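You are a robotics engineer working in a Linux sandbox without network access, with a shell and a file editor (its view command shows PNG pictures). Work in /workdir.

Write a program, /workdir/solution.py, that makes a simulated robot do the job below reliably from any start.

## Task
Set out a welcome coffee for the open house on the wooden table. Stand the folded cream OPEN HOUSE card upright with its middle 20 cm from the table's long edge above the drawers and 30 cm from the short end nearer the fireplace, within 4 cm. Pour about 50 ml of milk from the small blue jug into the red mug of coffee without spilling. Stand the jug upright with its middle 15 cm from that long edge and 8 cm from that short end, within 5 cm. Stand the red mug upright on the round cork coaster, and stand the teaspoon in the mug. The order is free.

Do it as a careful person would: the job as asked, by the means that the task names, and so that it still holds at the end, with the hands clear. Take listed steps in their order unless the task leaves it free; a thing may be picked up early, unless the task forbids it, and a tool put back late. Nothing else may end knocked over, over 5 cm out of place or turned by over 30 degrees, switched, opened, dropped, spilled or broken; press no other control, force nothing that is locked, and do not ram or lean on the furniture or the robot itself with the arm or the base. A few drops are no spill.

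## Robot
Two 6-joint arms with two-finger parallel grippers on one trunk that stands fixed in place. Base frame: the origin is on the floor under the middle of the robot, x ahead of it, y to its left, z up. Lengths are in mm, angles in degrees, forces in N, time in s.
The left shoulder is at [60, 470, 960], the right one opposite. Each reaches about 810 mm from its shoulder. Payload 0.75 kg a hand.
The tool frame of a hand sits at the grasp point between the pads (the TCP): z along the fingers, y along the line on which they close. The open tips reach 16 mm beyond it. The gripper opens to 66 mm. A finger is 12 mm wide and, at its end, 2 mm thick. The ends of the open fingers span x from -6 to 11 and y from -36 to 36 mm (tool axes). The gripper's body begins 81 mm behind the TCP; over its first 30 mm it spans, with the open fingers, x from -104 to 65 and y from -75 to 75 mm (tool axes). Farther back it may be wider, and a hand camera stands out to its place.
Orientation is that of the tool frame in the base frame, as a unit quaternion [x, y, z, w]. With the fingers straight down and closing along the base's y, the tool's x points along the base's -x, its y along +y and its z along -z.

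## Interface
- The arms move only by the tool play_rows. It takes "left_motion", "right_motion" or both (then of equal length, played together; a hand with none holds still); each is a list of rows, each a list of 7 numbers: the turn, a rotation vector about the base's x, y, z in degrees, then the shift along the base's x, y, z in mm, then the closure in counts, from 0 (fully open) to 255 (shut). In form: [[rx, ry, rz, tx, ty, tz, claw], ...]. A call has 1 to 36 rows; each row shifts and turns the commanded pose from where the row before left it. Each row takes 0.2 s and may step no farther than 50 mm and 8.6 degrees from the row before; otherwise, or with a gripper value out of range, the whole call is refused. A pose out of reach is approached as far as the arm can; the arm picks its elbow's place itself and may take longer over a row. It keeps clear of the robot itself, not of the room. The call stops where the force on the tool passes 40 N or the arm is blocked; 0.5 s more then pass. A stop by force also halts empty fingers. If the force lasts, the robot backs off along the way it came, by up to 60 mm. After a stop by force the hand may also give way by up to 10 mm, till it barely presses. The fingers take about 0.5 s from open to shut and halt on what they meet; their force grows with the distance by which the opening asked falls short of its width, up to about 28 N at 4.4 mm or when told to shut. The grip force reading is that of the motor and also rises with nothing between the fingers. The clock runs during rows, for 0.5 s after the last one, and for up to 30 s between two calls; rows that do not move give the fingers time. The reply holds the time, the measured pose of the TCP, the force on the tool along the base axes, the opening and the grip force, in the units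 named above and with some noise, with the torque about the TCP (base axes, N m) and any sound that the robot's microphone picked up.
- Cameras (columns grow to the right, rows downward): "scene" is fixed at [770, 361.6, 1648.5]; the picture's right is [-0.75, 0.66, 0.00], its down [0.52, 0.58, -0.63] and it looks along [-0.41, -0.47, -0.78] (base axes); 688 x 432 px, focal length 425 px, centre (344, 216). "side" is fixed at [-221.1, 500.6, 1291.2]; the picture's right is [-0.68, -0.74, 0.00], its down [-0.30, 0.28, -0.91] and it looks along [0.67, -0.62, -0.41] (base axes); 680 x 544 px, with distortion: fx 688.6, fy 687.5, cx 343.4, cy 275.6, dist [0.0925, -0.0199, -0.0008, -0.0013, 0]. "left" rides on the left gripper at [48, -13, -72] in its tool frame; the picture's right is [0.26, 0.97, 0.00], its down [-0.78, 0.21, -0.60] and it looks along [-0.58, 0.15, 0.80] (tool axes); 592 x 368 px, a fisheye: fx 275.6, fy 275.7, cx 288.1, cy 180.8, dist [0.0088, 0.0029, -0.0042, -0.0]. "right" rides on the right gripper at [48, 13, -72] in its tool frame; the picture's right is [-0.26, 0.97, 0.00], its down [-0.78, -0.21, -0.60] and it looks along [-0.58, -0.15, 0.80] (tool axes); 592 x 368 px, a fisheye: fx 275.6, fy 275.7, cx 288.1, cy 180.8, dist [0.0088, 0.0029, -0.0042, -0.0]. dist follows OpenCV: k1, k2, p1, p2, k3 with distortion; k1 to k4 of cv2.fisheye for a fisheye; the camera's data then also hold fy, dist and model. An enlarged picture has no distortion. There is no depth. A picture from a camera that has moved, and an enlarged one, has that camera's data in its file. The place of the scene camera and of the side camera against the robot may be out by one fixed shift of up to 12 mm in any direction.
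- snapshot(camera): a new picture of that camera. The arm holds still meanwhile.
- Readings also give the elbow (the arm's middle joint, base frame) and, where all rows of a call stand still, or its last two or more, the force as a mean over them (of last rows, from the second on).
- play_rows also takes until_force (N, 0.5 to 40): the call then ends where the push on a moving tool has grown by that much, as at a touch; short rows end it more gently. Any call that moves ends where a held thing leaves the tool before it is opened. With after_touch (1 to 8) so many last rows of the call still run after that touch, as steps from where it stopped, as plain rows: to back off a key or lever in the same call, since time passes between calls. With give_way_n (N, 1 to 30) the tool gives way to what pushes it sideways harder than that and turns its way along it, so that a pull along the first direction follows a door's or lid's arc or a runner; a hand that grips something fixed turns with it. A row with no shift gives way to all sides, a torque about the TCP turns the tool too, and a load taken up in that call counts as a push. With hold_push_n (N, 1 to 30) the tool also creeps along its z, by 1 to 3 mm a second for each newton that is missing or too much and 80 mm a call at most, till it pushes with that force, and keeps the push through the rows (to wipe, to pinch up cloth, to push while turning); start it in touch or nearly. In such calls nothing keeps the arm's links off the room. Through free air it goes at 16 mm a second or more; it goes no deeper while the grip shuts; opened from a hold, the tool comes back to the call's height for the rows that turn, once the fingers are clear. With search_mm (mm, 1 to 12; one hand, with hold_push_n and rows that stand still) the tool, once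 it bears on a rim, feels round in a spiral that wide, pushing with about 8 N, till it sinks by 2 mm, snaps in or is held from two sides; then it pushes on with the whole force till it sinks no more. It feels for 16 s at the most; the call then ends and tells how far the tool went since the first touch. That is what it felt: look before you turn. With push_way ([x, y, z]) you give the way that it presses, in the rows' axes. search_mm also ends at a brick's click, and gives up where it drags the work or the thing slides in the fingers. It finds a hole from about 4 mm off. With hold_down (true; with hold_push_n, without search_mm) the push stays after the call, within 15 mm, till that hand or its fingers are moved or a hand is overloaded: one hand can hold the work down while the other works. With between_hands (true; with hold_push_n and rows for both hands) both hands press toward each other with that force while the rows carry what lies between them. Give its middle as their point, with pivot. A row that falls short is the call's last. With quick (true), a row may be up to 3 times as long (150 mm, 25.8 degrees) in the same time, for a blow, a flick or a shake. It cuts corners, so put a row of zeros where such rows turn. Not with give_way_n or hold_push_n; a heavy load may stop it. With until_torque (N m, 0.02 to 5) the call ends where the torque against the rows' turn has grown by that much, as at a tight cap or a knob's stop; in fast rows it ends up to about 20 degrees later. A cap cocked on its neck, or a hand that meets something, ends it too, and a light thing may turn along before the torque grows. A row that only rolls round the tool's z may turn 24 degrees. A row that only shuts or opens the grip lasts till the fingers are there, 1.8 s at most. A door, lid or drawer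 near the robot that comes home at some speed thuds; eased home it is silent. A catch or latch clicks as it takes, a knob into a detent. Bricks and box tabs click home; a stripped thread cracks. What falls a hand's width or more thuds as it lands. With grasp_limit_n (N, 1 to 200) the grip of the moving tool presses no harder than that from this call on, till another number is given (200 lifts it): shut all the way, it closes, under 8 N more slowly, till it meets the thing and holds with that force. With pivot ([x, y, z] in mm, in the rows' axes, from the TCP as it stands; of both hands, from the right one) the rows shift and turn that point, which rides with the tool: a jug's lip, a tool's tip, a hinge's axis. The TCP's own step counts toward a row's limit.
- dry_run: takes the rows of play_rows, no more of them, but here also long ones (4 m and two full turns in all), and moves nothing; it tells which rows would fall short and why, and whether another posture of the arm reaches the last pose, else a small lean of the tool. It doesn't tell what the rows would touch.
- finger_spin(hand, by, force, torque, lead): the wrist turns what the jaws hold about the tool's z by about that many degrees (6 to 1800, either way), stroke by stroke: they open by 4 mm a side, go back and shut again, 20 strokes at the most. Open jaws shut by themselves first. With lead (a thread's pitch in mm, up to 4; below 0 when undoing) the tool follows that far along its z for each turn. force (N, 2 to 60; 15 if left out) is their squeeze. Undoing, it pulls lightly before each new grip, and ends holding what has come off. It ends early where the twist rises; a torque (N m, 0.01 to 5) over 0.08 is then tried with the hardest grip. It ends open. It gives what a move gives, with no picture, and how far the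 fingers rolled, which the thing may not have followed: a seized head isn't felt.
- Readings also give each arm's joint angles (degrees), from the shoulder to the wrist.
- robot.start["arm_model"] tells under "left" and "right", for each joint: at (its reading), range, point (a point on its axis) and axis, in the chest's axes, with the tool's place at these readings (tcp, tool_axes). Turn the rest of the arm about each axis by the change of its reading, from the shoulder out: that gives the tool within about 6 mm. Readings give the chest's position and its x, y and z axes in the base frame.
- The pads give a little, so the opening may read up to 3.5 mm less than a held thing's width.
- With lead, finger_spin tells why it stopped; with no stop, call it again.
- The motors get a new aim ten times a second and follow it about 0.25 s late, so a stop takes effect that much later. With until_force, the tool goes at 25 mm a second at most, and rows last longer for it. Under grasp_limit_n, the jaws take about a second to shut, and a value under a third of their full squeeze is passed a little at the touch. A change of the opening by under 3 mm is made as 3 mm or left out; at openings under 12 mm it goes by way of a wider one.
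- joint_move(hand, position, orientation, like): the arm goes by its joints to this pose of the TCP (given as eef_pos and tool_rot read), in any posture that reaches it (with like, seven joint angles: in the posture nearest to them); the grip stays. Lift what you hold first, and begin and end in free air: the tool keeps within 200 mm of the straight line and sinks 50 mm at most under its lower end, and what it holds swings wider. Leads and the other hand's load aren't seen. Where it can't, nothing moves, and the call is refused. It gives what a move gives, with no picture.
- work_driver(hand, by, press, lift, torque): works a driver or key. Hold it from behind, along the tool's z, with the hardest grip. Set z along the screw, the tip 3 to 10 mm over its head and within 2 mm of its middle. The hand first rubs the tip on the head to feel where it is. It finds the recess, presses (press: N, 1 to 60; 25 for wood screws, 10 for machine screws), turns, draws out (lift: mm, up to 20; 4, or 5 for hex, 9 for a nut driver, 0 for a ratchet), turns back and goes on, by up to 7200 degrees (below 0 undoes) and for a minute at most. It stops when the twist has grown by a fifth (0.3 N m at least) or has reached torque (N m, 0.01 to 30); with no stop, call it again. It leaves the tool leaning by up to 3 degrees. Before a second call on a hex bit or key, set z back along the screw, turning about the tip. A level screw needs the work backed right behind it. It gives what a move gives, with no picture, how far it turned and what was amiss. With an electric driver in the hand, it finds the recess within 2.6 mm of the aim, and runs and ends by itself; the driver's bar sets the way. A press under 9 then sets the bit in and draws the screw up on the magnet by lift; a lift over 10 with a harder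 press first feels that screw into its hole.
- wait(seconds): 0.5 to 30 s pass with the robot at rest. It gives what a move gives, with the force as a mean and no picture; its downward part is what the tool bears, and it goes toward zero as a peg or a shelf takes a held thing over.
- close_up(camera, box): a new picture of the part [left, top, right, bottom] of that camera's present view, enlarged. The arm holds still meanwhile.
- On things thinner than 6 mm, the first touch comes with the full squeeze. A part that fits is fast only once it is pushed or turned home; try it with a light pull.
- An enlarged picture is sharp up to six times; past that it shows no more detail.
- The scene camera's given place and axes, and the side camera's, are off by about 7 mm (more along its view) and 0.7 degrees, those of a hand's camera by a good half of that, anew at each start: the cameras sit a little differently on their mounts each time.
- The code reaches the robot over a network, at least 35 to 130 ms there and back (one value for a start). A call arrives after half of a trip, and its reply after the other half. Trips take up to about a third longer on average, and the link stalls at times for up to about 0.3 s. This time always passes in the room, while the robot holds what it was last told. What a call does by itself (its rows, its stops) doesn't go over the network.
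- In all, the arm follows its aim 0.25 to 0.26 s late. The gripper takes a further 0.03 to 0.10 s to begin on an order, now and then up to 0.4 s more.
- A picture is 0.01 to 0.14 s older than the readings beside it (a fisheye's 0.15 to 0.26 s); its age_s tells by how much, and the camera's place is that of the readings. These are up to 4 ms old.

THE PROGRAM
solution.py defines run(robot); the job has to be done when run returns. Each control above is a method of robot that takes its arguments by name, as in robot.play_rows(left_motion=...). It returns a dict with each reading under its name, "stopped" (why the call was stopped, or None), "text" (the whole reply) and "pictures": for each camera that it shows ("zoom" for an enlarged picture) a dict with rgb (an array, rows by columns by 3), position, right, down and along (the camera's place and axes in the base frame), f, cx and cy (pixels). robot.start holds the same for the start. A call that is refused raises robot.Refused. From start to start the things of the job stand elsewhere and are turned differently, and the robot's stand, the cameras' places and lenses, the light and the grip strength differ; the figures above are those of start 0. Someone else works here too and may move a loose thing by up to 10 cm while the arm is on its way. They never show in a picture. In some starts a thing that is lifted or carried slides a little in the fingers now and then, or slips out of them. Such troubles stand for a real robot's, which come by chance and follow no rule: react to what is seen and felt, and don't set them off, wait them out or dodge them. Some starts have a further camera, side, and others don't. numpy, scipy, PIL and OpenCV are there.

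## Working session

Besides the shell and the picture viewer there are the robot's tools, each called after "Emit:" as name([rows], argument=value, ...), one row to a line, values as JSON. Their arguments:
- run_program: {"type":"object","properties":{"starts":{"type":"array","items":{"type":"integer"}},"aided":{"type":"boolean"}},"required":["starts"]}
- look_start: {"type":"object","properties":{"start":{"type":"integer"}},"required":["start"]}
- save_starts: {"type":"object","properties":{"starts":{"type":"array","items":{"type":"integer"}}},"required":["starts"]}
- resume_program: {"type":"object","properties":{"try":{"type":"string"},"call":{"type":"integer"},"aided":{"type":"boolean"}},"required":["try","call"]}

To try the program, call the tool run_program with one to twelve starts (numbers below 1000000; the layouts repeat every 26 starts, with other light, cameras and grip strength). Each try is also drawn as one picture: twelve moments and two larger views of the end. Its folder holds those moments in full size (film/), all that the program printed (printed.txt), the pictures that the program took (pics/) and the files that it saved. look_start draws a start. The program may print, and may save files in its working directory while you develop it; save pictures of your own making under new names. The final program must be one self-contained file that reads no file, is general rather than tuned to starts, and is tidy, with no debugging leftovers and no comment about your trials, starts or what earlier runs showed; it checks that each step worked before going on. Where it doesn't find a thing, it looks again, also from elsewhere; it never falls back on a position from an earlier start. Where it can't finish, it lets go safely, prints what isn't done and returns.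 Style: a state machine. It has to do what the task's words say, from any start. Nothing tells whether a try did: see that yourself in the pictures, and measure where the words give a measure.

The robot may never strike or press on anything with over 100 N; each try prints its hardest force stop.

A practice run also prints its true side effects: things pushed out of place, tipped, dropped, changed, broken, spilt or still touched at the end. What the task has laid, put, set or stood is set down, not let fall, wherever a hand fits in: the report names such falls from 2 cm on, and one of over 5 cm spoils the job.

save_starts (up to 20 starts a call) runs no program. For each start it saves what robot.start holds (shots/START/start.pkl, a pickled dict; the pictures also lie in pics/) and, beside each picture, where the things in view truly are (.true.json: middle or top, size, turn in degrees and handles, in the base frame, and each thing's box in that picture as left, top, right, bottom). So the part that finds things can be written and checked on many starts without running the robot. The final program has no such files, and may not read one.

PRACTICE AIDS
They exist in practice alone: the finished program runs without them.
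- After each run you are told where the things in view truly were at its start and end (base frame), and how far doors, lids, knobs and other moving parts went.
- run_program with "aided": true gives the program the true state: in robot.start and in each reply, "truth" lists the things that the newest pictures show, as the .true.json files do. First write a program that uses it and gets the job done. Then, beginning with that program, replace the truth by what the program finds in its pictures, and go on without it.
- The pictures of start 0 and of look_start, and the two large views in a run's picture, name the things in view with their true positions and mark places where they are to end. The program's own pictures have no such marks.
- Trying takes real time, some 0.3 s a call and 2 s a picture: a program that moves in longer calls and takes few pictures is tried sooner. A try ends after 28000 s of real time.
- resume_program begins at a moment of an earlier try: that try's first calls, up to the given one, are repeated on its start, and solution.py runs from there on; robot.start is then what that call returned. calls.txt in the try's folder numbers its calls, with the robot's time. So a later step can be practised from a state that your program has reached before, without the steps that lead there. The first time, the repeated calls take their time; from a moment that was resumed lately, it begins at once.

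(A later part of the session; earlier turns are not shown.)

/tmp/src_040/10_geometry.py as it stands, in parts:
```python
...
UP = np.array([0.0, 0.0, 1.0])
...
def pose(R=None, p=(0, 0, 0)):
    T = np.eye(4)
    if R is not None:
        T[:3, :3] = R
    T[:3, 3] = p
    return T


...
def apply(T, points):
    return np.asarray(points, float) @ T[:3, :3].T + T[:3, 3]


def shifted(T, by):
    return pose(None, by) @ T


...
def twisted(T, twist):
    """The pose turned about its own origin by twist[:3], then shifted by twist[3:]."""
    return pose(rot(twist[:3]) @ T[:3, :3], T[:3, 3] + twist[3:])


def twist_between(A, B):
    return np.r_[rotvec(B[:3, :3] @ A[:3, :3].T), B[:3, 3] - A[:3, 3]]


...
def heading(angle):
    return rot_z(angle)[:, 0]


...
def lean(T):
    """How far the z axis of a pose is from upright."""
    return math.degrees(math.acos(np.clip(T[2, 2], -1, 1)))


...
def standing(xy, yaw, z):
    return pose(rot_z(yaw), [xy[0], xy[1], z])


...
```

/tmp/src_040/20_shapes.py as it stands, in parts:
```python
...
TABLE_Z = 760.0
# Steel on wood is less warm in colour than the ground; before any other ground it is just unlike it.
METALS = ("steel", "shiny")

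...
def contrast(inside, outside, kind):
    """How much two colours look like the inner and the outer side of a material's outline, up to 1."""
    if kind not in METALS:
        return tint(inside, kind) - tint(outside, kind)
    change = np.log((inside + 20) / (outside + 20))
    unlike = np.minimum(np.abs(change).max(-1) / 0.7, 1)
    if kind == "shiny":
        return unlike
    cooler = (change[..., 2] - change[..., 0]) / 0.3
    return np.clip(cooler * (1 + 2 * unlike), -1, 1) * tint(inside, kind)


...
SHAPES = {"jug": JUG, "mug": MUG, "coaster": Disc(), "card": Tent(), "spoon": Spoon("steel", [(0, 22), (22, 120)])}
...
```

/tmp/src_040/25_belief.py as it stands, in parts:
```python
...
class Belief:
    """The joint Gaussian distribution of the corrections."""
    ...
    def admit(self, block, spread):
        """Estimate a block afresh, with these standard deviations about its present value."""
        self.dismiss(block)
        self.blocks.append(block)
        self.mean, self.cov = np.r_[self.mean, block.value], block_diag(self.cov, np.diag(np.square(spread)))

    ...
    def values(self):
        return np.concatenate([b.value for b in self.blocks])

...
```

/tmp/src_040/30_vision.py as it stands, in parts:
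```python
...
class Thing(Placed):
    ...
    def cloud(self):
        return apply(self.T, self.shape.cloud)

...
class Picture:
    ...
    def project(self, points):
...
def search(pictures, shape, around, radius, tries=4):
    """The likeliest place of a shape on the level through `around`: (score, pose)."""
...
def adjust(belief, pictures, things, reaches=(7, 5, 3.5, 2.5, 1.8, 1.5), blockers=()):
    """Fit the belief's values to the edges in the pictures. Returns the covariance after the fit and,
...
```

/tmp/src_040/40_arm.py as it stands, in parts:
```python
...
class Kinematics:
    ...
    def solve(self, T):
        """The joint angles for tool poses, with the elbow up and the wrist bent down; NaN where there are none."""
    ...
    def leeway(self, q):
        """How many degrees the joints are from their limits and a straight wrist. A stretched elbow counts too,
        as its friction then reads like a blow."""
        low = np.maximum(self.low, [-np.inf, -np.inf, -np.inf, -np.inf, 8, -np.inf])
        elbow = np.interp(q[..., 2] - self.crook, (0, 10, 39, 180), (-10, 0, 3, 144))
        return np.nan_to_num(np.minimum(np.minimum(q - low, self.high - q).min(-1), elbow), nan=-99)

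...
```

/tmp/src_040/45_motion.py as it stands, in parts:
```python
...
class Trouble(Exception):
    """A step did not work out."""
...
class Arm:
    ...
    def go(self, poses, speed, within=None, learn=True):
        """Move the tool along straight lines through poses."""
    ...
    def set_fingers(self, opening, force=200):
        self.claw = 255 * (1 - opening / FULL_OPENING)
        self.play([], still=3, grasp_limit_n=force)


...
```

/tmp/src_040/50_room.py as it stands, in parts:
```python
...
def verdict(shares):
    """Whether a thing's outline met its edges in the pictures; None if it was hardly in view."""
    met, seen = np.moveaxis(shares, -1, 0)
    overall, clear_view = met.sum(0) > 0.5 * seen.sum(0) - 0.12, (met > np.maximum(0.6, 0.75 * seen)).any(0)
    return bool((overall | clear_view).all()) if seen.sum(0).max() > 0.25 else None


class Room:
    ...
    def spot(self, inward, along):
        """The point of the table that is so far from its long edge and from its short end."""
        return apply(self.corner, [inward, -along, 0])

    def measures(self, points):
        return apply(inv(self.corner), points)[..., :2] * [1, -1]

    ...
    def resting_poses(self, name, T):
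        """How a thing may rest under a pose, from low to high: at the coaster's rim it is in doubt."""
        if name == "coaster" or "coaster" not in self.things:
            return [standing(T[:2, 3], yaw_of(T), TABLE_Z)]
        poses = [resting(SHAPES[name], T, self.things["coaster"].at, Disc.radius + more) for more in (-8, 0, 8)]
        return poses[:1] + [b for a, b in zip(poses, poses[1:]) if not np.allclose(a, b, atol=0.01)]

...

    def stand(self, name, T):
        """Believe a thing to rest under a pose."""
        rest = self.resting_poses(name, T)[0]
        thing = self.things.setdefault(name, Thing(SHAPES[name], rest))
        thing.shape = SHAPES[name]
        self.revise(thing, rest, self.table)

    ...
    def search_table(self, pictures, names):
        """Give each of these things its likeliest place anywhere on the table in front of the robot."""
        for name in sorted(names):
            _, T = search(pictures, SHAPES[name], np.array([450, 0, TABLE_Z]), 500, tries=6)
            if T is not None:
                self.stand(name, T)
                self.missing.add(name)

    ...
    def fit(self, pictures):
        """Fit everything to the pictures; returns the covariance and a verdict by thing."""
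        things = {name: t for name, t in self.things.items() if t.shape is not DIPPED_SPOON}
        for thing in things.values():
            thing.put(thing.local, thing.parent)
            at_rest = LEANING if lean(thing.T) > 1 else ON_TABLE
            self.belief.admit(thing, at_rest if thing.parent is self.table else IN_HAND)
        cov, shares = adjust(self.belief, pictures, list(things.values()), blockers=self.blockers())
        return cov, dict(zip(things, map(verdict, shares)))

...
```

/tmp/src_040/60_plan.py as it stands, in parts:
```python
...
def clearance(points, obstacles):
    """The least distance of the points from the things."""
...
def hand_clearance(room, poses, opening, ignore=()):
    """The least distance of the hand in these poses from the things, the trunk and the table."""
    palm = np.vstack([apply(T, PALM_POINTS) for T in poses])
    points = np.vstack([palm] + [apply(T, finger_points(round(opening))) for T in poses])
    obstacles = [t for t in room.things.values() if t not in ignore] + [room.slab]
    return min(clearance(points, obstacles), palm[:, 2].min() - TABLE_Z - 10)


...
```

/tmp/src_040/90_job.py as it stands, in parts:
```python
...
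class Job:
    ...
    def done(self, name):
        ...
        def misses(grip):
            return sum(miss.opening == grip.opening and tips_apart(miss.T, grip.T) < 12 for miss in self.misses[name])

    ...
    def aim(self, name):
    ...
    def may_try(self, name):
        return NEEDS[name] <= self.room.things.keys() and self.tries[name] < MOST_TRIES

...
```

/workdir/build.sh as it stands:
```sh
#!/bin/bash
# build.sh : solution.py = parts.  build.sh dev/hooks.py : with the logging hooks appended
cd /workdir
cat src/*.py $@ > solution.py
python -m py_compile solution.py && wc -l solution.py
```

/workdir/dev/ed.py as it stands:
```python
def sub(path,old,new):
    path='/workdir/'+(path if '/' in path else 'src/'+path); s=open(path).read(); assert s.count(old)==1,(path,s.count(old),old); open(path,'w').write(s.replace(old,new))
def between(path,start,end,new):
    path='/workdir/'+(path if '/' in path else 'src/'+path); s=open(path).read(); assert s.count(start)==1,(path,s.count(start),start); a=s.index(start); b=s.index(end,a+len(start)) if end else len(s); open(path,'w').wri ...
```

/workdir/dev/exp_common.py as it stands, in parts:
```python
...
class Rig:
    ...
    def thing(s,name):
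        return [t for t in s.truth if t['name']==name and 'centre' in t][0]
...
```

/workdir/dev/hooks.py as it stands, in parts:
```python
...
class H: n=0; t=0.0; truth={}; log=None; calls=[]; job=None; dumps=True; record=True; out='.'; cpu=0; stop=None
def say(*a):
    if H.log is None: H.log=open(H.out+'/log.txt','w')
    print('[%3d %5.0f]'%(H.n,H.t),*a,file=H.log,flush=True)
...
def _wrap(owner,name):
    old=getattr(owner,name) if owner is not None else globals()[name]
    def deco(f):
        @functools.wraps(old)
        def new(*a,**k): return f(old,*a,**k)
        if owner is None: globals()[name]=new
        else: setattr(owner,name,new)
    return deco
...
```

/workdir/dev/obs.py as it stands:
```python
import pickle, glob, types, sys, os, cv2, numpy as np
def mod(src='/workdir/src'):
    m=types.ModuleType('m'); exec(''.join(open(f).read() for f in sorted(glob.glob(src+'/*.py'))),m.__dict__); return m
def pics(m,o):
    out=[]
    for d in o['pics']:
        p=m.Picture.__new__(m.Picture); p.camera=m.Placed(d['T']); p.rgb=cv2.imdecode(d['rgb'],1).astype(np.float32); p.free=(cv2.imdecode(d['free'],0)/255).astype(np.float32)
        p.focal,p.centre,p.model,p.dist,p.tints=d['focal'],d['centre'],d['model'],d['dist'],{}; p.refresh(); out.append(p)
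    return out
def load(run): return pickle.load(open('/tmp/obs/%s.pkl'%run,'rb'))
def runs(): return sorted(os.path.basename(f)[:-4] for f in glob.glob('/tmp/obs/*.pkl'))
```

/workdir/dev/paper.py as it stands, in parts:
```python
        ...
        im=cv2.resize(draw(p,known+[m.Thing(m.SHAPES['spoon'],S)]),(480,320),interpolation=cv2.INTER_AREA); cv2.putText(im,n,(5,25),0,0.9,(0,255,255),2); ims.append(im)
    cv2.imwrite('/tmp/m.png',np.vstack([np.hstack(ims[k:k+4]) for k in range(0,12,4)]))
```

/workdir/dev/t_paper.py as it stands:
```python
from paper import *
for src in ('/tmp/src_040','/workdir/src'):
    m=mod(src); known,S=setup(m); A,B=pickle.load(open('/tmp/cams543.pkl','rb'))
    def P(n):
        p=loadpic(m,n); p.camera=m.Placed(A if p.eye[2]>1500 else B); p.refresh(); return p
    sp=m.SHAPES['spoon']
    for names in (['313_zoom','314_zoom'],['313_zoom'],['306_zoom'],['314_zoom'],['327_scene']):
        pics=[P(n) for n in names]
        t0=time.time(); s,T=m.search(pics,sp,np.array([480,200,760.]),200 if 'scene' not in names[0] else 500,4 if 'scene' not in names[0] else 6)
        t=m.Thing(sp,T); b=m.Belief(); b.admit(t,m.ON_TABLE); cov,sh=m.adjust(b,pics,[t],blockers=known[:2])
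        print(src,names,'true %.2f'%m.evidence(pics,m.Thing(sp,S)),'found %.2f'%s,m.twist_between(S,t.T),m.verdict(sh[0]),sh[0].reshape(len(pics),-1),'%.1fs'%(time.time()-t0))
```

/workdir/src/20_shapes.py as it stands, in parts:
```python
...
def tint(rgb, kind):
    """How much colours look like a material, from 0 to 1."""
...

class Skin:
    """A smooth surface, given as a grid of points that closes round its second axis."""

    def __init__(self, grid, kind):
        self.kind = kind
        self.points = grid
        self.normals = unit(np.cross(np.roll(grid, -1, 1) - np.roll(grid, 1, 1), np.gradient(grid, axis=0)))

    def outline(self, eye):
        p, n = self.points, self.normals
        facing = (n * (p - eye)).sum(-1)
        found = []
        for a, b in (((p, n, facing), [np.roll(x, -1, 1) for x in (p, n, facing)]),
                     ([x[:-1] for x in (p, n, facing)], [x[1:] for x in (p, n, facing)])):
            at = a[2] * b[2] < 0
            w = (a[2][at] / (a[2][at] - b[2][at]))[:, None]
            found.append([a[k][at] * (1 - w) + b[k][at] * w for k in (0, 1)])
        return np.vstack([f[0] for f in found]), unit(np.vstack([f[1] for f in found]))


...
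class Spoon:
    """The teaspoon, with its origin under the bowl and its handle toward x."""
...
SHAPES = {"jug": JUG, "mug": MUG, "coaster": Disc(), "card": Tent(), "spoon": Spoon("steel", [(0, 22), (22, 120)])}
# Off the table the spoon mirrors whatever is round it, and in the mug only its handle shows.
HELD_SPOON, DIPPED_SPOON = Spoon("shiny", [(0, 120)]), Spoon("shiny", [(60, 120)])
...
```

```bash
cd /workdir/dev && cat > t_reg.py <<'E'
from obs import *
import time
np.set_printoptions(precision=2,suppress=True,linewidth=200)
ms=[mod('/tmp/src_040'),mod()]
rng=np.random.default_rng(0); D=[]; V=[]; F=[]
for run in runs():
    for o in load(run):
        if 'spoon' not in o['things'] or o['things']['spoon'][1]!='table' or 'spoon' not in o['sighted'] or o['n']<60 or o['errand'] not in (None,'spoon'): continue
        S=o['things']['spoon'][0]; tw=np.r_[0,0,rng.normal(0,1),rng.normal(0,2,2),0]; res=[]; found=[]
        for m in ms:
            ps=pics(m,o); bl=[m.Thing(m.SHAPES[n],o['things'][n][0]) for n in ('mug','jug','card') if n in o['things']]
            t=m.Thing(m.SHAPES['spoon'],m.twisted(S,tw)); b=m.Belief(); b.admit(t,m.ON_TABLE); cov,sh=m.adjust(b,ps,[t],blockers=bl)
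            res.append((m.apply(t.T,[[0,0,10],[100,0,3]]),m.verdict(sh[0])))
            if o['errand'] is None:
                for sel in (ps,ps[:1]):
                    s,T=m.search(sel,m.SHAPES['spoon'],np.r_[S[:2,3]+[40,-30],760],200); found.append((s,np.abs(m.apply(T,[[0,0,10],[100,0,3]])-m.apply(S,[[0,0,10],[100,0,3]])).max()))
        D.append(np.abs(res[0][0]-res[1][0]).max()); V.append((res[0][1],res[1][1]))
        if found: F.append(np.ravel(found))
        if D[-1]>0.6 or V[-1][0]!=V[-1][1]: print(run,o['n'],D[-1],V[-1])
import collections
print(len(D),np.percentile(D,[50,90,99,100]),collections.Counter(V)); print(np.array(F))
E
time python t_reg.py
```

```text
023_start222 100 0.07602512019855112 (True, False)
023_start225 195 0.8488472165887515 (True, True)
026_start264 64 6.504068609776169 (True, False)
107 [0.03 0.25 0.82 6.5 ] Counter({(True, True): 105, (True, False): 2})
[[1.78 2.   0.97 2.   1.85 2.   0.97 2.  ]
 [1.84 2.   0.96 2.   1.84 2.   0.96 2.  ]
 [1.42 2.64 0.97 2.   1.31 2.64 0.97 2.  ]
 [1.94 2.   0.98 2.   1.94 2.   0.98 2.  ]
 [1.97 2.   0.99 2.   1.97 2.   0.99 2.  ]
 [1.66 2.34 0.88 4.   1.74 2.34 0.89 2.34]
 [1.88 2.09 0.97 2.09 1.77 2.09 0.97 2.09]
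 [1.65 2.   0.78 2.   1.72 2.   0.78 2.  ]
 [1.92 2.   1.   2.   1.92 2.   1.   2.  ]
 [1.9  2.   0.97 2.   1.89 2.   0.97 2.  ]
 [1.84 2.   0.86 2.   1.84 2.   0.86 2.  ]
 [1.77 2.23 0.82 2.23 1.77 2.23 0.82 2.23]
 [1.85 2.   0.92 2.   1.85 2.   0.92 2.  ]
 [1.8  2.   0.83 2.   1.8  2.   0.83 2.  ]
 [1.79 2.49 0.98 2.49 1.79 2.49 0.98 2.49]
 [1.83 4.   0.94 2.95 1.82 4.   0.94 2.95]
 [1.83 2.   0.98 2.   1.83 2.   0.98 2.  ]
 [1.68 2.   0.99 2.   1.79 2.   0.99 2.  ]
 [1.67 2.42 0.96 2.42 1.67 2.42 0.96 2.42]
 [1.   2.   1.   2.   1.   2.   1.   2.  ]
 [1.   2.   0.96 2.   1.   2.   0.96 2.  ]
 [1.7  2.   0.74 2.   1.74 2.   0.73 2.  ]
 [1.84 2.   0.85 2.   1.84 2.   0.85 2.  ]
 [1.72 3.18 0.97 2.   1.7  3.18 0.97 2.  ]
 [1.87 2.42 0.98 2.42 1.87 2.42 0.98 2.42]
 [1.66 2.76 0.99 2.   1.66 2.76 0.99 2.  ]]
real	2m7.024s
user	2m3.043s
sys	0m1.313s
```

```bash
cd /workdir/dev && cat > droptest.py <<'E'


# let the spoon fall a few times (on its way, or over the papers), and end once it is in the mug
_rng=np.random.default_rng(int(time.time())); _D=dict(n=0,most=4,since=0)
def _let_fall(job,how):
    arm=job.errand.arm; _D['n']+=1
    say('DROP',_D['n'],how,'after tries',job.tries['spoon'],'ends at',job.room.measures(apply(job.errand.thing.T,[Spoon.tip,Spoon.end])).ravel(),'low %.0f'%(job.errand.thing.cloud[:,2].min()-TABLE_Z))
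    print('test drop',how,'after',job.tries['spoon'],'tries')
    job.tries['spoon']=0; job.misses.clear(); job.looks.clear()
    arm.set_fingers(14); arm.set_fingers(0)
    raise Trouble('let fall')
@_wrap(None,'travel')
def _(old,room,arm,goal):
    job=H.job; e=job.errand
    if not(e and e.name=='spoon' and arm.load is not None and e.aim.func.__name__=='aim' and _D['n']<_D['most']): return old(room,arm,goal)
    if _rng.random()<0.6:
        for k in range(600):
            yaw=_rng.uniform(0,360); mid=room.spot(_rng.uniform(240,330),_rng.uniform(100,340))
            T=standing(mid-48*heading(yaw),yaw,TABLE_Z+35); cloud=apply(T,e.thing.shape.cloud); others=[t for t in room.things.values() if t is not e.thing]
            low=shifted(T,-30*UP)
            if arm.leeway(shifted(T,40*UP)@e.hold)>8 and arm.leeway(T@e.hold)>8 and clearance(cloud,others)>25 and hand_clearance(room,[T@e.hold],23,[e.thing])>12 and room.measures(cloud)[:,1].min()>50:
                old(room,arm,arm.solve(shifted(T,40*UP)@e.hold)); arm.go([T@e.hold],60); _let_fall(job,'over the papers')
    follow=arm.follow
    arm.follow=lambda path,speed: follow(path[:max(2,int(len(path)*_rng.uniform(0.1,0.9)))],speed)
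    try: old(room,arm,goal)
    finally: del arm.follow
    _let_fall(job,'on its way')
@_wrap(Job,'choose')
def _(old,job):
    if job.done('spoon') or job.room.corner is not None and not job.may_try('spoon'): print('last tries',job.tries['spoon']); return job.finish
    return old(job)
@_wrap(Job,'grasp')
def _(old,job):
    t=job.errand.thing; say('  grasp lean %.1f z'%lean(t.T),apply(t.T,[[0,0,0],[110,0,0]])[:,2]-TABLE_Z,'truth',{k:H.truth.get('teaspoon',{}).get(k) for k in('centre','tilt','foot_top_z')},'ends',job.room.measures(apply(t.T,[Spoon.tip,Spoon.end])).ravel())
    return old(job)
E
cd .. && ./build.sh dev/hooks.py dev/droptest.py
```

```text
2607 solution.py
```

```bash
cd /workdir/dev && cat > t_reg2.py <<'E'
from obs import *
from paper import draw
np.set_printoptions(precision=2,suppress=True,linewidth=200)
ms=[mod('/tmp/src_040'),mod()]; rows=[]
for run,n in (('023_start222',100),('026_start264',64)):
    o=[o for o in load(run) if o['n']==n][0]; S=o['things']['spoon'][0]
    for m in ms:
        ps=pics(m,o); bl=[m.Thing(m.SHAPES[n],o['things'][n][0]) for n in ('mug','jug','card') if n in o['things']]
        t=m.Thing(m.SHAPES['spoon'],S); b=m.Belief(); b.admit(t,m.ON_TABLE); cov,sh=m.adjust(b,ps,[t],blockers=bl)
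        print(run,m.twist_between(S,t.T),m.verdict(sh[0]),sh[0].reshape(len(ps),-1).tolist())
    row=[]
    for p in ps[:3]:
        u=p.project(t.cloud); c=np.clip((u.max(0)+u.min(0))/2,0,p.free.shape[::-1]); h=max(np.ptp(u,axis=0).max()/2+20,40)
        im=np.clip(p.rgb[:,:,::-1],0,255).astype(np.uint8).copy(); im[p.free<.5]//=2
        pap=np.clip(4*m.tint(p.rgb,'white')*m.tint(p.rgb,'steel')-2,0,1); pm=np.repeat((pap*255).astype(np.uint8)[...,None],3,2)
        row.append(np.vstack([cv2.resize(cv2.getRectSubPix(x,(int(2*h),int(2*h)),tuple(map(float,c))),(330,330)) for x in (im,pm)]))
    rows+=row
cv2.imwrite('/tmp/m.png',np.hstack(rows))
E
python t_reg2.py
```

```text
023_start222 [-0.   -0.   -0.04  0.06  0.01  0.01] True [[0.0, 0.0, 0.72, 0.74], [0.0, 0.0, 0.0, 0.0], [0.4074074074074074, 1.0, 0.22, 0.78]]
023_start222 [-0.   -0.01 -0.02  0.21 -0.14  0.01] False [[0.0, 0.0, 0.74, 0.74], [0.0, 0.0, 0.0, 0.0], [0.37037037037037035, 1.0, 0.22, 0.78]]
026_start264 [ 0. -0.  0.  0. -0. -0.] True [[1.0, 1.0, 1.0, 1.0], [0.0, 0.0, 0.0, 0.14]]
026_start264 [ 0. -0.  0.  0. -0. -0.] True [[1.0, 1.0, 1.0, 1.0], [0.0, 0.0, 0.0, 0.14]]
```

View /tmp/m.png

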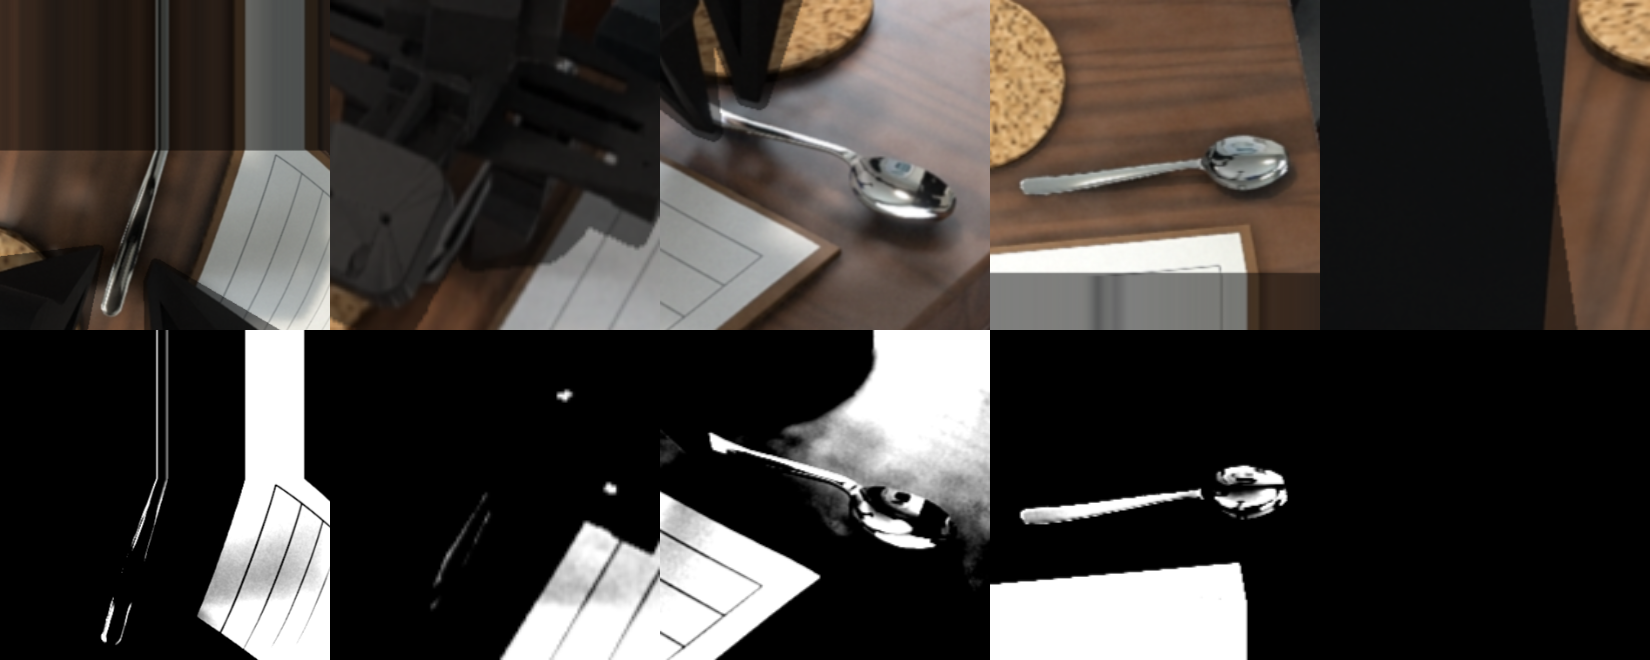

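```bash
cd /workdir/dev && cp /tmp/src_040/20_shapes.py ../src/ && cat > t_tmp.py <<'E'
from ed import *
between('20_shapes.py','''    cooler = (change[..., 2]''','''

class Skin''','''    like = tint(inside, kind)
    cooler = np.clip((change[..., 2] - change[..., 0]) / 0.3 * (1 + 2 * unlike), -1, 1)
    if kind == "steel":
        return cooler * like
    darker = np.clip(-change[..., 1] / 0.35, 0, 1) * like
    paper = np.clip(4 * tint(outside, "white") * tint(outside, kind) - 2, 0, 1)
    return (paper * darker + (1 - paper) * cooler) * like
''')
sub('20_shapes.py','''# Steel on wood is less warm in colour than the ground; before any other ground it is just unlike it.
METALS = ("steel", "shiny")''','''# Steel is less warm in colour than the wood it lies on. Stray steel may also lie on paper, and is darker than that.
# Before any other ground it is just unlike it.
METALS = ("steel", "stray", "shiny")''')
sub('20_shapes.py','''# Off the table the spoon mirrors''','''STRAY_SPOON = Spoon("stray", [(0, 22), (22, 120)])
# Off the table the spoon mirrors''')
sub('50_room.py','''    def stand(self, name, T):
        """Believe a thing to rest under a pose."""
        rest = self.resting_poses(name, T)[0]
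        thing = self.things.setdefault(name, Thing(SHAPES[name], rest))
        thing.shape = SHAPES[name]
''','''    def shape_of(self, name):
        """A spoon that has to be found anew during the work may have got onto the papers."""
        return STRAY_SPOON if name == "spoon" and self.corner is not None else SHAPES[name]

    def stand(self, name, T):
        """Believe a thing to rest under a pose."""
        rest = self.resting_poses(name, T)[0]
        thing = self.things.setdefault(name, Thing(SHAPES[name], rest))
        thing.shape = self.shape_of(name)
''')
sub('50_room.py','search(pictures, SHAPES[name], np.array','search(pictures, self.shape_of(name), np.array')
sub('50_room.py','LEANING if lean(thing.T) > 1 else','LEANING if lean(thing.T) > 1 or thing.shape is STRAY_SPOON else')
E
python t_tmp.py && sed -i "s#sp=m.SHAPES\['spoon'\]#sp=m.STRAY_SPOON#; s#for src in ('/tmp/src_040','/workdir/src')#for src in ('/workdir/src',)#; s#m.ON_TABLE#m.LEANING#" t_paper.py && python t_paper.py && sed -i "s#m.SHAPES\['spoon'\]#getattr(m,'STRAY_SPOON',m.SHAPES['spoon'])#g; s#if o\['errand'\] is None:#if 0:#" t_reg.py && python t_reg.py; cd .. && ./build.sh dev/hooks.py dev/droptest.py
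```

```text
/workdir/src ['313_zoom', '314_zoom'] true 1.27 found 1.35 [ 3.38  1.46  2.02  1.06 -0.89 -0.54] True [[0.67 1.   0.76 0.96]
 [0.59 1.   0.82 1.  ]] 1.6s
/workdir/src ['313_zoom'] true 0.82 found 0.73 [-0.03  0.85  1.51  1.14 -1.46 -0.02] True [[0.56 1.   0.74 0.96]] 1.0s
/workdir/src ['306_zoom'] true 0.84 found 0.74 [ 0.72  0.43  1.78  1.18 -2.26 -0.08] True [[0.59 1.   0.86 1.  ]] 0.6s
/workdir/src ['314_zoom'] true 0.45 found 0.69 [ 3.21  0.66  2.47  1.82 -2.41 -0.02] True [[0.7  1.   0.78 1.  ]] 0.7s
/workdir/src ['327_scene'] true 0.84 found 0.80 [ 0.18  0.54  1.47  1.96 -0.72  0.02] True [[0.85 1.   0.84 1.  ]] 1.1s
023_start225 195 0.8488472165887515 (True, True)
026_start263 80 1.5769098171041378 (True, True)
107 [0.03 0.25 0.82 1.58] Counter({(True, True): 107})
[]
2616 solution.py
```

Emit:
run_program(starts=[550,551,552,553,554,555], aided=true)

```text
start 550: the program ran to its end; ended at 731 s after 569 calls; force stops 0; side effects: none; picture: runs/042_start550/film.png
truly, at the start (base frame, mm): open house sign middle [551.0, -50.0, 788.0], turned 2.0 degrees; milk jug middle [267.0, 143.0, 810.0], turned 59.0 degrees; mug middle [355.0, 35.0, 807.0], turned 49.0 degrees; coaster top [453.0, 127.0, 766.0], turned 45.0 degrees; teaspoon middle [431.0, 233.0, 767.0], turned 135.0 degrees; coffee mug top [343.0, 22.0, 767.0], turned 49.0 degrees; coaster middle [453.0, 127.0, 763.0], turned 45.0 degrees
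truly, at the end (base frame, mm): open house sign middle [548.0, 50.0, 788.0], turned 44.0 degrees; milk jug middle [350.0, 162.0, 810.0], turned -134.0 degrees; mug middle [467.0, 140.0, 813.0], turned 45.0 degrees; coaster top [453.0, 127.0, 766.0], turned 45.0 degrees; teaspoon middle [574.0, 201.0, 770.0], turned 49.0 degrees; coffee mug top [454.0, 128.0, 773.0], turned 45.0 degrees
truly, parts that move: clipboard clip turns from -6 (shut) to 28 (open) degrees: -4.5 at the start, -4.5 to -4.5 on the way, -4.5 at the end; left table drawer slides from 0 (shut) to 330 (open) mm: 0 at the start, 0 to 0 on the way, 0 at the end; ink pad lid turns from 0 (shut) to 178 (open) degrees: 178 at the start, 178 to 178 on the way, 178 at the end; red zero key slides from 0 (shut) to 6 (open) mm: -0 at the start, -0 to -0 on the way, -0 at the end; count key slides from 0 (shut) to 6 (open) mm: -0 at the start, -0 to -0 on the way, -0 at the end; tens wheel turns from -10 (shut) to 334 (open) degrees: -0 at the start, -0 to -0 on the way, -0 at the end; ones wheel turns from -10 (shut) to 334 (open) degrees: -0 at the start, -0 to -0 on the way, -0 at the end
test drop over the papers after 1 tries
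carry: let fall
the jug has slid in the fingers
no way is found to move the spoon
Not done: the spoon does not stand in the mug (50 ml of milk poured)

start 551: the program ran to its end; ended at 223 s after 132 calls; force stops 0; side effects: teaspoon was dropped, not set down; picture: runs/042_start551/film.png
truly, at the start (base frame, mm): open house sign middle [533.0, -60.0, 788.0], turned 23.0 degrees; milk jug middle [310.0, 197.0, 810.0], turned 45.0 degrees; mug middle [392.0, 75.0, 807.0], turned -48.0 degrees; coaster top [453.0, 198.0, 766.0], turned 45.0 degrees; teaspoon middle [431.0, 304.0, 767.0], turned 135.0 degrees; coffee mug top [380.0, 88.0, 767.0], turned -48.0 degrees; coaster middle [453.0, 198.0, 763.0], turned 45.0 degrees
truly, at the end (base frame, mm): open house sign middle [533.0, -60.0, 788.0], turned 23.0 degrees; host's table top [1004.0, -57.0, 760.0], turned 45.0 degrees; milk jug middle [310.0, 197.0, 810.0], turned 45.0 degrees; mug middle [392.0, 75.0, 807.0], turned -48.0 degrees; coaster top [453.0, 198.0, 766.0], turned 45.0 degrees; teaspoon middle [379.0, 65.0, 833.0], turned 92.0 degrees; coffee mug top [380.0, 88.0, 767.0], turned -48.0 degrees; sign-in sheet middle [603.0, 377.0, 763.0], its own corners [[428.0, 355.0, 763.0], [581.0, 202.0, 764.0], [779.0, 399.0, 764.0], [626.0, 552.0, 764.0]], 100% lying open
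truly, parts that move: clipboard clip turns from -6 (shut) to 28 (open) degrees: -4.5 at the start, -4.5 to -4.5 on the way, -4.5 at the end; left table drawer slides from 0 (shut) to 330 (open) mm: 0 at the start, 0 to 0 on the way, 0 at the end; ink pad lid turns from 0 (shut) to 178 (open) degrees: 178 at the start, 178 to 178 on the way, 178 at the end; red zero key slides from 0 (shut) to 6 (open) mm: -0 at the start, -0 to -0 on the way, -0 at the end
things are not where they were
test drop on its way after 2 tries
carry: let fall
last tries 0
Not done: the card does not stand at its place; the mug does not stand on the coaster; the jug has not poured and gone to its place (0 ml of milk poured)

start 552: the program ran to its end; ended at 291 s after 170 calls; force stops 0; side effects: teaspoon was dropped, not set down; picture: runs/042_start552/film.png
truly, at the start (base frame, mm): open house sign middle [548.0, 5.0, 788.0], turned 120.0 degrees; milk jug middle [287.0, 227.0, 810.0], turned 59.0 degrees; mug middle [348.0, 101.0, 807.0], turned -37.0 degrees; coaster top [453.0, 198.0, 766.0], turned 45.0 degrees; teaspoon middle [431.0, 304.0, 767.0], turned 135.0 degrees; coffee mug top [334.0, 112.0, 767.0], turned -37.0 degrees; coaster middle [453.0, 198.0, 763.0], turned 45.0 degrees; sign-in sheet middle [603.0, 377.0, 763.0], its own corners [[428.0, 355.0, 763.0], [581.0, 202.0, 764.0], [779.0, 399.0, 764.0], [626.0, 552.0, 764.0]], 100% lying open; clipboard middle [615.0, 389.0, 769.0], turned 45.0 degrees
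truly, at the end (base frame, mm): open house sign middle [548.0, 5.0, 788.0], turned 120.0 degrees; milk jug middle [287.0, 227.0, 810.0], turned 59.0 degrees; mug middle [348.0, 101.0, 807.0], turned -37.0 degrees; coaster top [457.0, 200.0, 766.0], turned 46.0 degrees; teaspoon middle [437.0, 189.0, 770.0], turned -164.0 degrees; coffee mug top [334.0, 112.0, 767.0], turned -37.0 degrees; sign-in sheet middle [604.0, 377.0, 763.0], its own corners [[429.0, 354.0, 763.0], [582.0, 202.0, 764.0], [779.0, 399.0, 764.0], [626.0, 552.0, 764.0]], 100% lying open
truly, parts that move: left table drawer slides from 0 (shut) to 330 (open) mm: 0 at the start, 0 to 0 on the way, 0 at the end; clipboard clip turns from -6 (shut) to 28 (open) degrees: -4.5 at the start, -4.6 to -4.5 on the way, -4.5 at the end; ink pad lid turns from 0 (shut) to 178 (open) degrees: 178 at the start, 178 to 178 on the way, 178 at the end; red zero key slides from 0 (shut) to 6 (open) mm: -0 at the start, -0 to -0 on the way, -0 at the end
test drop over the papers after 1 tries
carry: let fall
test drop on its way after 1 tries
carry: let fall
last tries 0
Not done: the card does not stand at its place; the mug does not stand on the coaster; the jug has not poured and gone to its place (0 ml of milk poured)

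start 553: the program ran to its end; ended at 464 s after 330 calls; force stops 0; side effects: none; picture: runs/042_start553/film.png
truly, at the start (base frame, mm): open house sign middle [383.0, -368.0, 788.0], turned 159.0 degrees; milk jug middle [313.0, -42.0, 810.0], turned -3.0 degrees; mug middle [314.0, -205.0, 807.0], turned -102.0 degrees; coaster top [460.0, -180.0, 766.0], turned 0.0 degrees; teaspoon middle [520.0, -90.0, 767.0], turned 90.0 degrees; coffee mug top [318.0, -187.0, 767.0], turned -102.0 degrees; coaster middle [460.0, -180.0, 763.0], turned 0.0 degrees
truly, at the end (base frame, mm): open house sign middle [383.0, -368.0, 788.0], turned 159.0 degrees; milk jug middle [313.0, -42.0, 810.0], turned -3.0 degrees; mug middle [314.0, -205.0, 807.0], turned -102.0 degrees; coaster top [460.0, -180.0, 766.0], turned 0.0 degrees; teaspoon middle [316.0, -200.0, 826.0], turned 77.0 degrees; coffee mug top [318.0, -187.0, 767.0], turned -102.0 degrees; visitor card middle [601.0, -391.0, 760.0], its own corners [[563.0, -328.0, 760.0], [562.0, -455.0, 760.0], [638.0, -455.0, 760.0], [639.0, -328.0, 760.0]], 100% lying open; coaster middle [460.0, -180.0, 763.0], turned 0.0 degrees; count key middle [569.0, -592.0, 783.0], slid to -0.0 (shut 0.0, open 6.0); pen middle [630.0, -495.0, 765.0], turned 4.0 degrees; visitor counter middle [592.0, -580.0, 785.0], turned 0.0 degrees
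truly, parts that move: red zero key slides from 0 (shut) to 6 (open) mm: -0 at the start, -0 to -0 on the way, -0 at the end; count key slides from 0 (shut) to 6 (open) mm: -0 at the start, -0 to -0 on the way, -0 at the end; tens wheel turns from -10 (shut) to 334 (open) degrees: -0 at the start, -0 to -0 on the way, -0 at the end; clipboard clip turns from -6 (shut) to 28 (open) degrees: -4.5 at the start, -4.7 to -4.5 on the way, -4.5 at the end; ink pad lid turns from 0 (shut) to 178 (open) degrees: 178 at the start, 178 to 178 on the way, 178 at the end; key box lid turns from 0 (shut) to 110 (open) degrees: -0 at the start, -0 to -0 on the way, -0 at the end; ones wheel turns from -10 (shut) to 334 (open) degrees: -0 at the start, -0 to -0 on the way, -0 at the end
test drop on its way after 1 tries
carry: let fall
test drop on its way after 1 tries
carry: let fall
test drop over the papers after 1 tries
carry: let fall
test drop over the papers after 1 tries
carry: let fall
last tries 1
Not done: the card does not stand at its place; the mug does not stand on the coaster; the jug has not poured and gone to its place (0 ml of milk poured)

start 554: the program ran to its end; ended at 515 s after 410 calls; force stops 0; side effects: none; picture: runs/042_start554/film.png
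truly, at the start (base frame, mm): open house sign middle [474.0, -49.0, 788.0], turned -42.0 degrees; milk jug middle [274.0, 204.0, 810.0], turned 39.0 degrees; mug middle [394.0, 53.0, 807.0], turned 108.0 degrees; coaster top [453.0, 198.0, 766.0], turned 45.0 degrees; teaspoon middle [431.0, 304.0, 767.0], turned 135.0 degrees; coffee mug top [400.0, 36.0, 767.0], turned 108.0 degrees; coaster middle [453.0, 198.0, 763.0], turned 45.0 degrees
truly, at the end (base frame, mm): open house sign middle [553.0, -75.0, 788.0], turned -61.0 degrees; milk jug middle [359.0, 244.0, 810.0], turned 45.0 degrees; mug middle [394.0, 53.0, 807.0], turned 108.0 degrees; coaster top [453.0, 198.0, 766.0], turned 45.0 degrees; teaspoon middle [507.0, -24.0, 768.0], turned -92.0 degrees; coffee mug top [400.0, 36.0, 767.0], turned 108.0 degrees
truly, parts that move: left table drawer slides from 0 (shut) to 330 (open) mm: 0 at the start, 0 to 0 on the way, 0 at the end; clipboard clip turns from -6 (shut) to 28 (open) degrees: -4.5 at the start, -4.5 to -4.5 on the way, -4.5 at the end; ink pad lid turns from 0 (shut) to 178 (open) degrees: 178 at the start, 178 to 178 on the way, 178 at the end; red zero key slides from 0 (shut) to 6 (open) mm: -0 at the start, -0 to -0 on the way, -0 at the end; tens wheel turns from -10 (shut) to 334 (open) degrees: -0 at the start, -0 to -0 on the way, -0 at the end; count key slides from 0 (shut) to 6 (open) mm: -0 at the start, -0 to -0 on the way, -0 at the end
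lift: the left arm was stopped: stopped in row 4 (left hand): the held thing left the tool; the commanded pose is now the measured one
test drop on its way after 2 tries
carry: let fall
last tries 0
Not done: the card does not stand at its place; the mug does not stand on the coaster (48 ml of milk poured)

start 555: the program ran to its end; ended at 384 s after 262 calls; force stops 0; side effects: none; picture: runs/042_start555/film.png
truly, at the start (base frame, mm): open house sign middle [494.0, -35.0, 788.0], turned -76.0 degrees; milk jug middle [287.0, 182.0, 810.0], turned 41.0 degrees; mug middle [366.0, 86.0, 807.0], turned -164.0 degrees; coaster top [453.0, 198.0, 766.0], turned 45.0 degrees; teaspoon middle [431.0, 304.0, 767.0], turned 135.0 degrees; coaster middle [453.0, 198.0, 763.0], turned 45.0 degrees
truly, at the end (base frame, mm): open house sign middle [494.0, -35.0, 788.0], turned -76.0 degrees; milk jug middle [287.0, 182.0, 810.0], turned 41.0 degrees; mug middle [366.0, 86.0, 807.0], turned -164.0 degrees; coaster top [452.0, 199.0, 766.0], turned 45.0 degrees; teaspoon middle [504.0, 161.0, 767.0], turned -146.0 degrees
truly, parts that move: clipboard clip turns from -6 (shut) to 28 (open) degrees: -4.5 at the start, -5.1 to -4.4 on the way, -4.6 at the end; left table drawer slides from 0 (shut) to 330 (open) mm: 0 at the start, 0 to 0 on the way, 0 at the end; ink pad lid turns from 0 (shut) to 178 (open) degrees: 178 at the start, 178 to 178 on the way, 178 at the end; red zero key slides from 0 (shut) to 6 (open) mm: -0 at the start, -0 to -0 on the way, -0 at the end; tens wheel turns from -10 (shut) to 334 (open) degrees: -0 at the start, -0 to -0 on the way, -0 at the end; count key slides from 0 (shut) to 6 (open)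 mm: -0 at the start, -0 to -0 on the way, -0 at the end
test drop over the papers after 1 tries
carry: let fall
test drop over the papers after 1 tries
carry: let fall
grasp: the fingers missed the spoon
test drop on its way after 2 tries
carry: let fall
last tries 0
Not done: the card does not stand at its place; the mug does not stand on the coaster; the jug has not poured and gone to its place (0 ml of milk poured)
```

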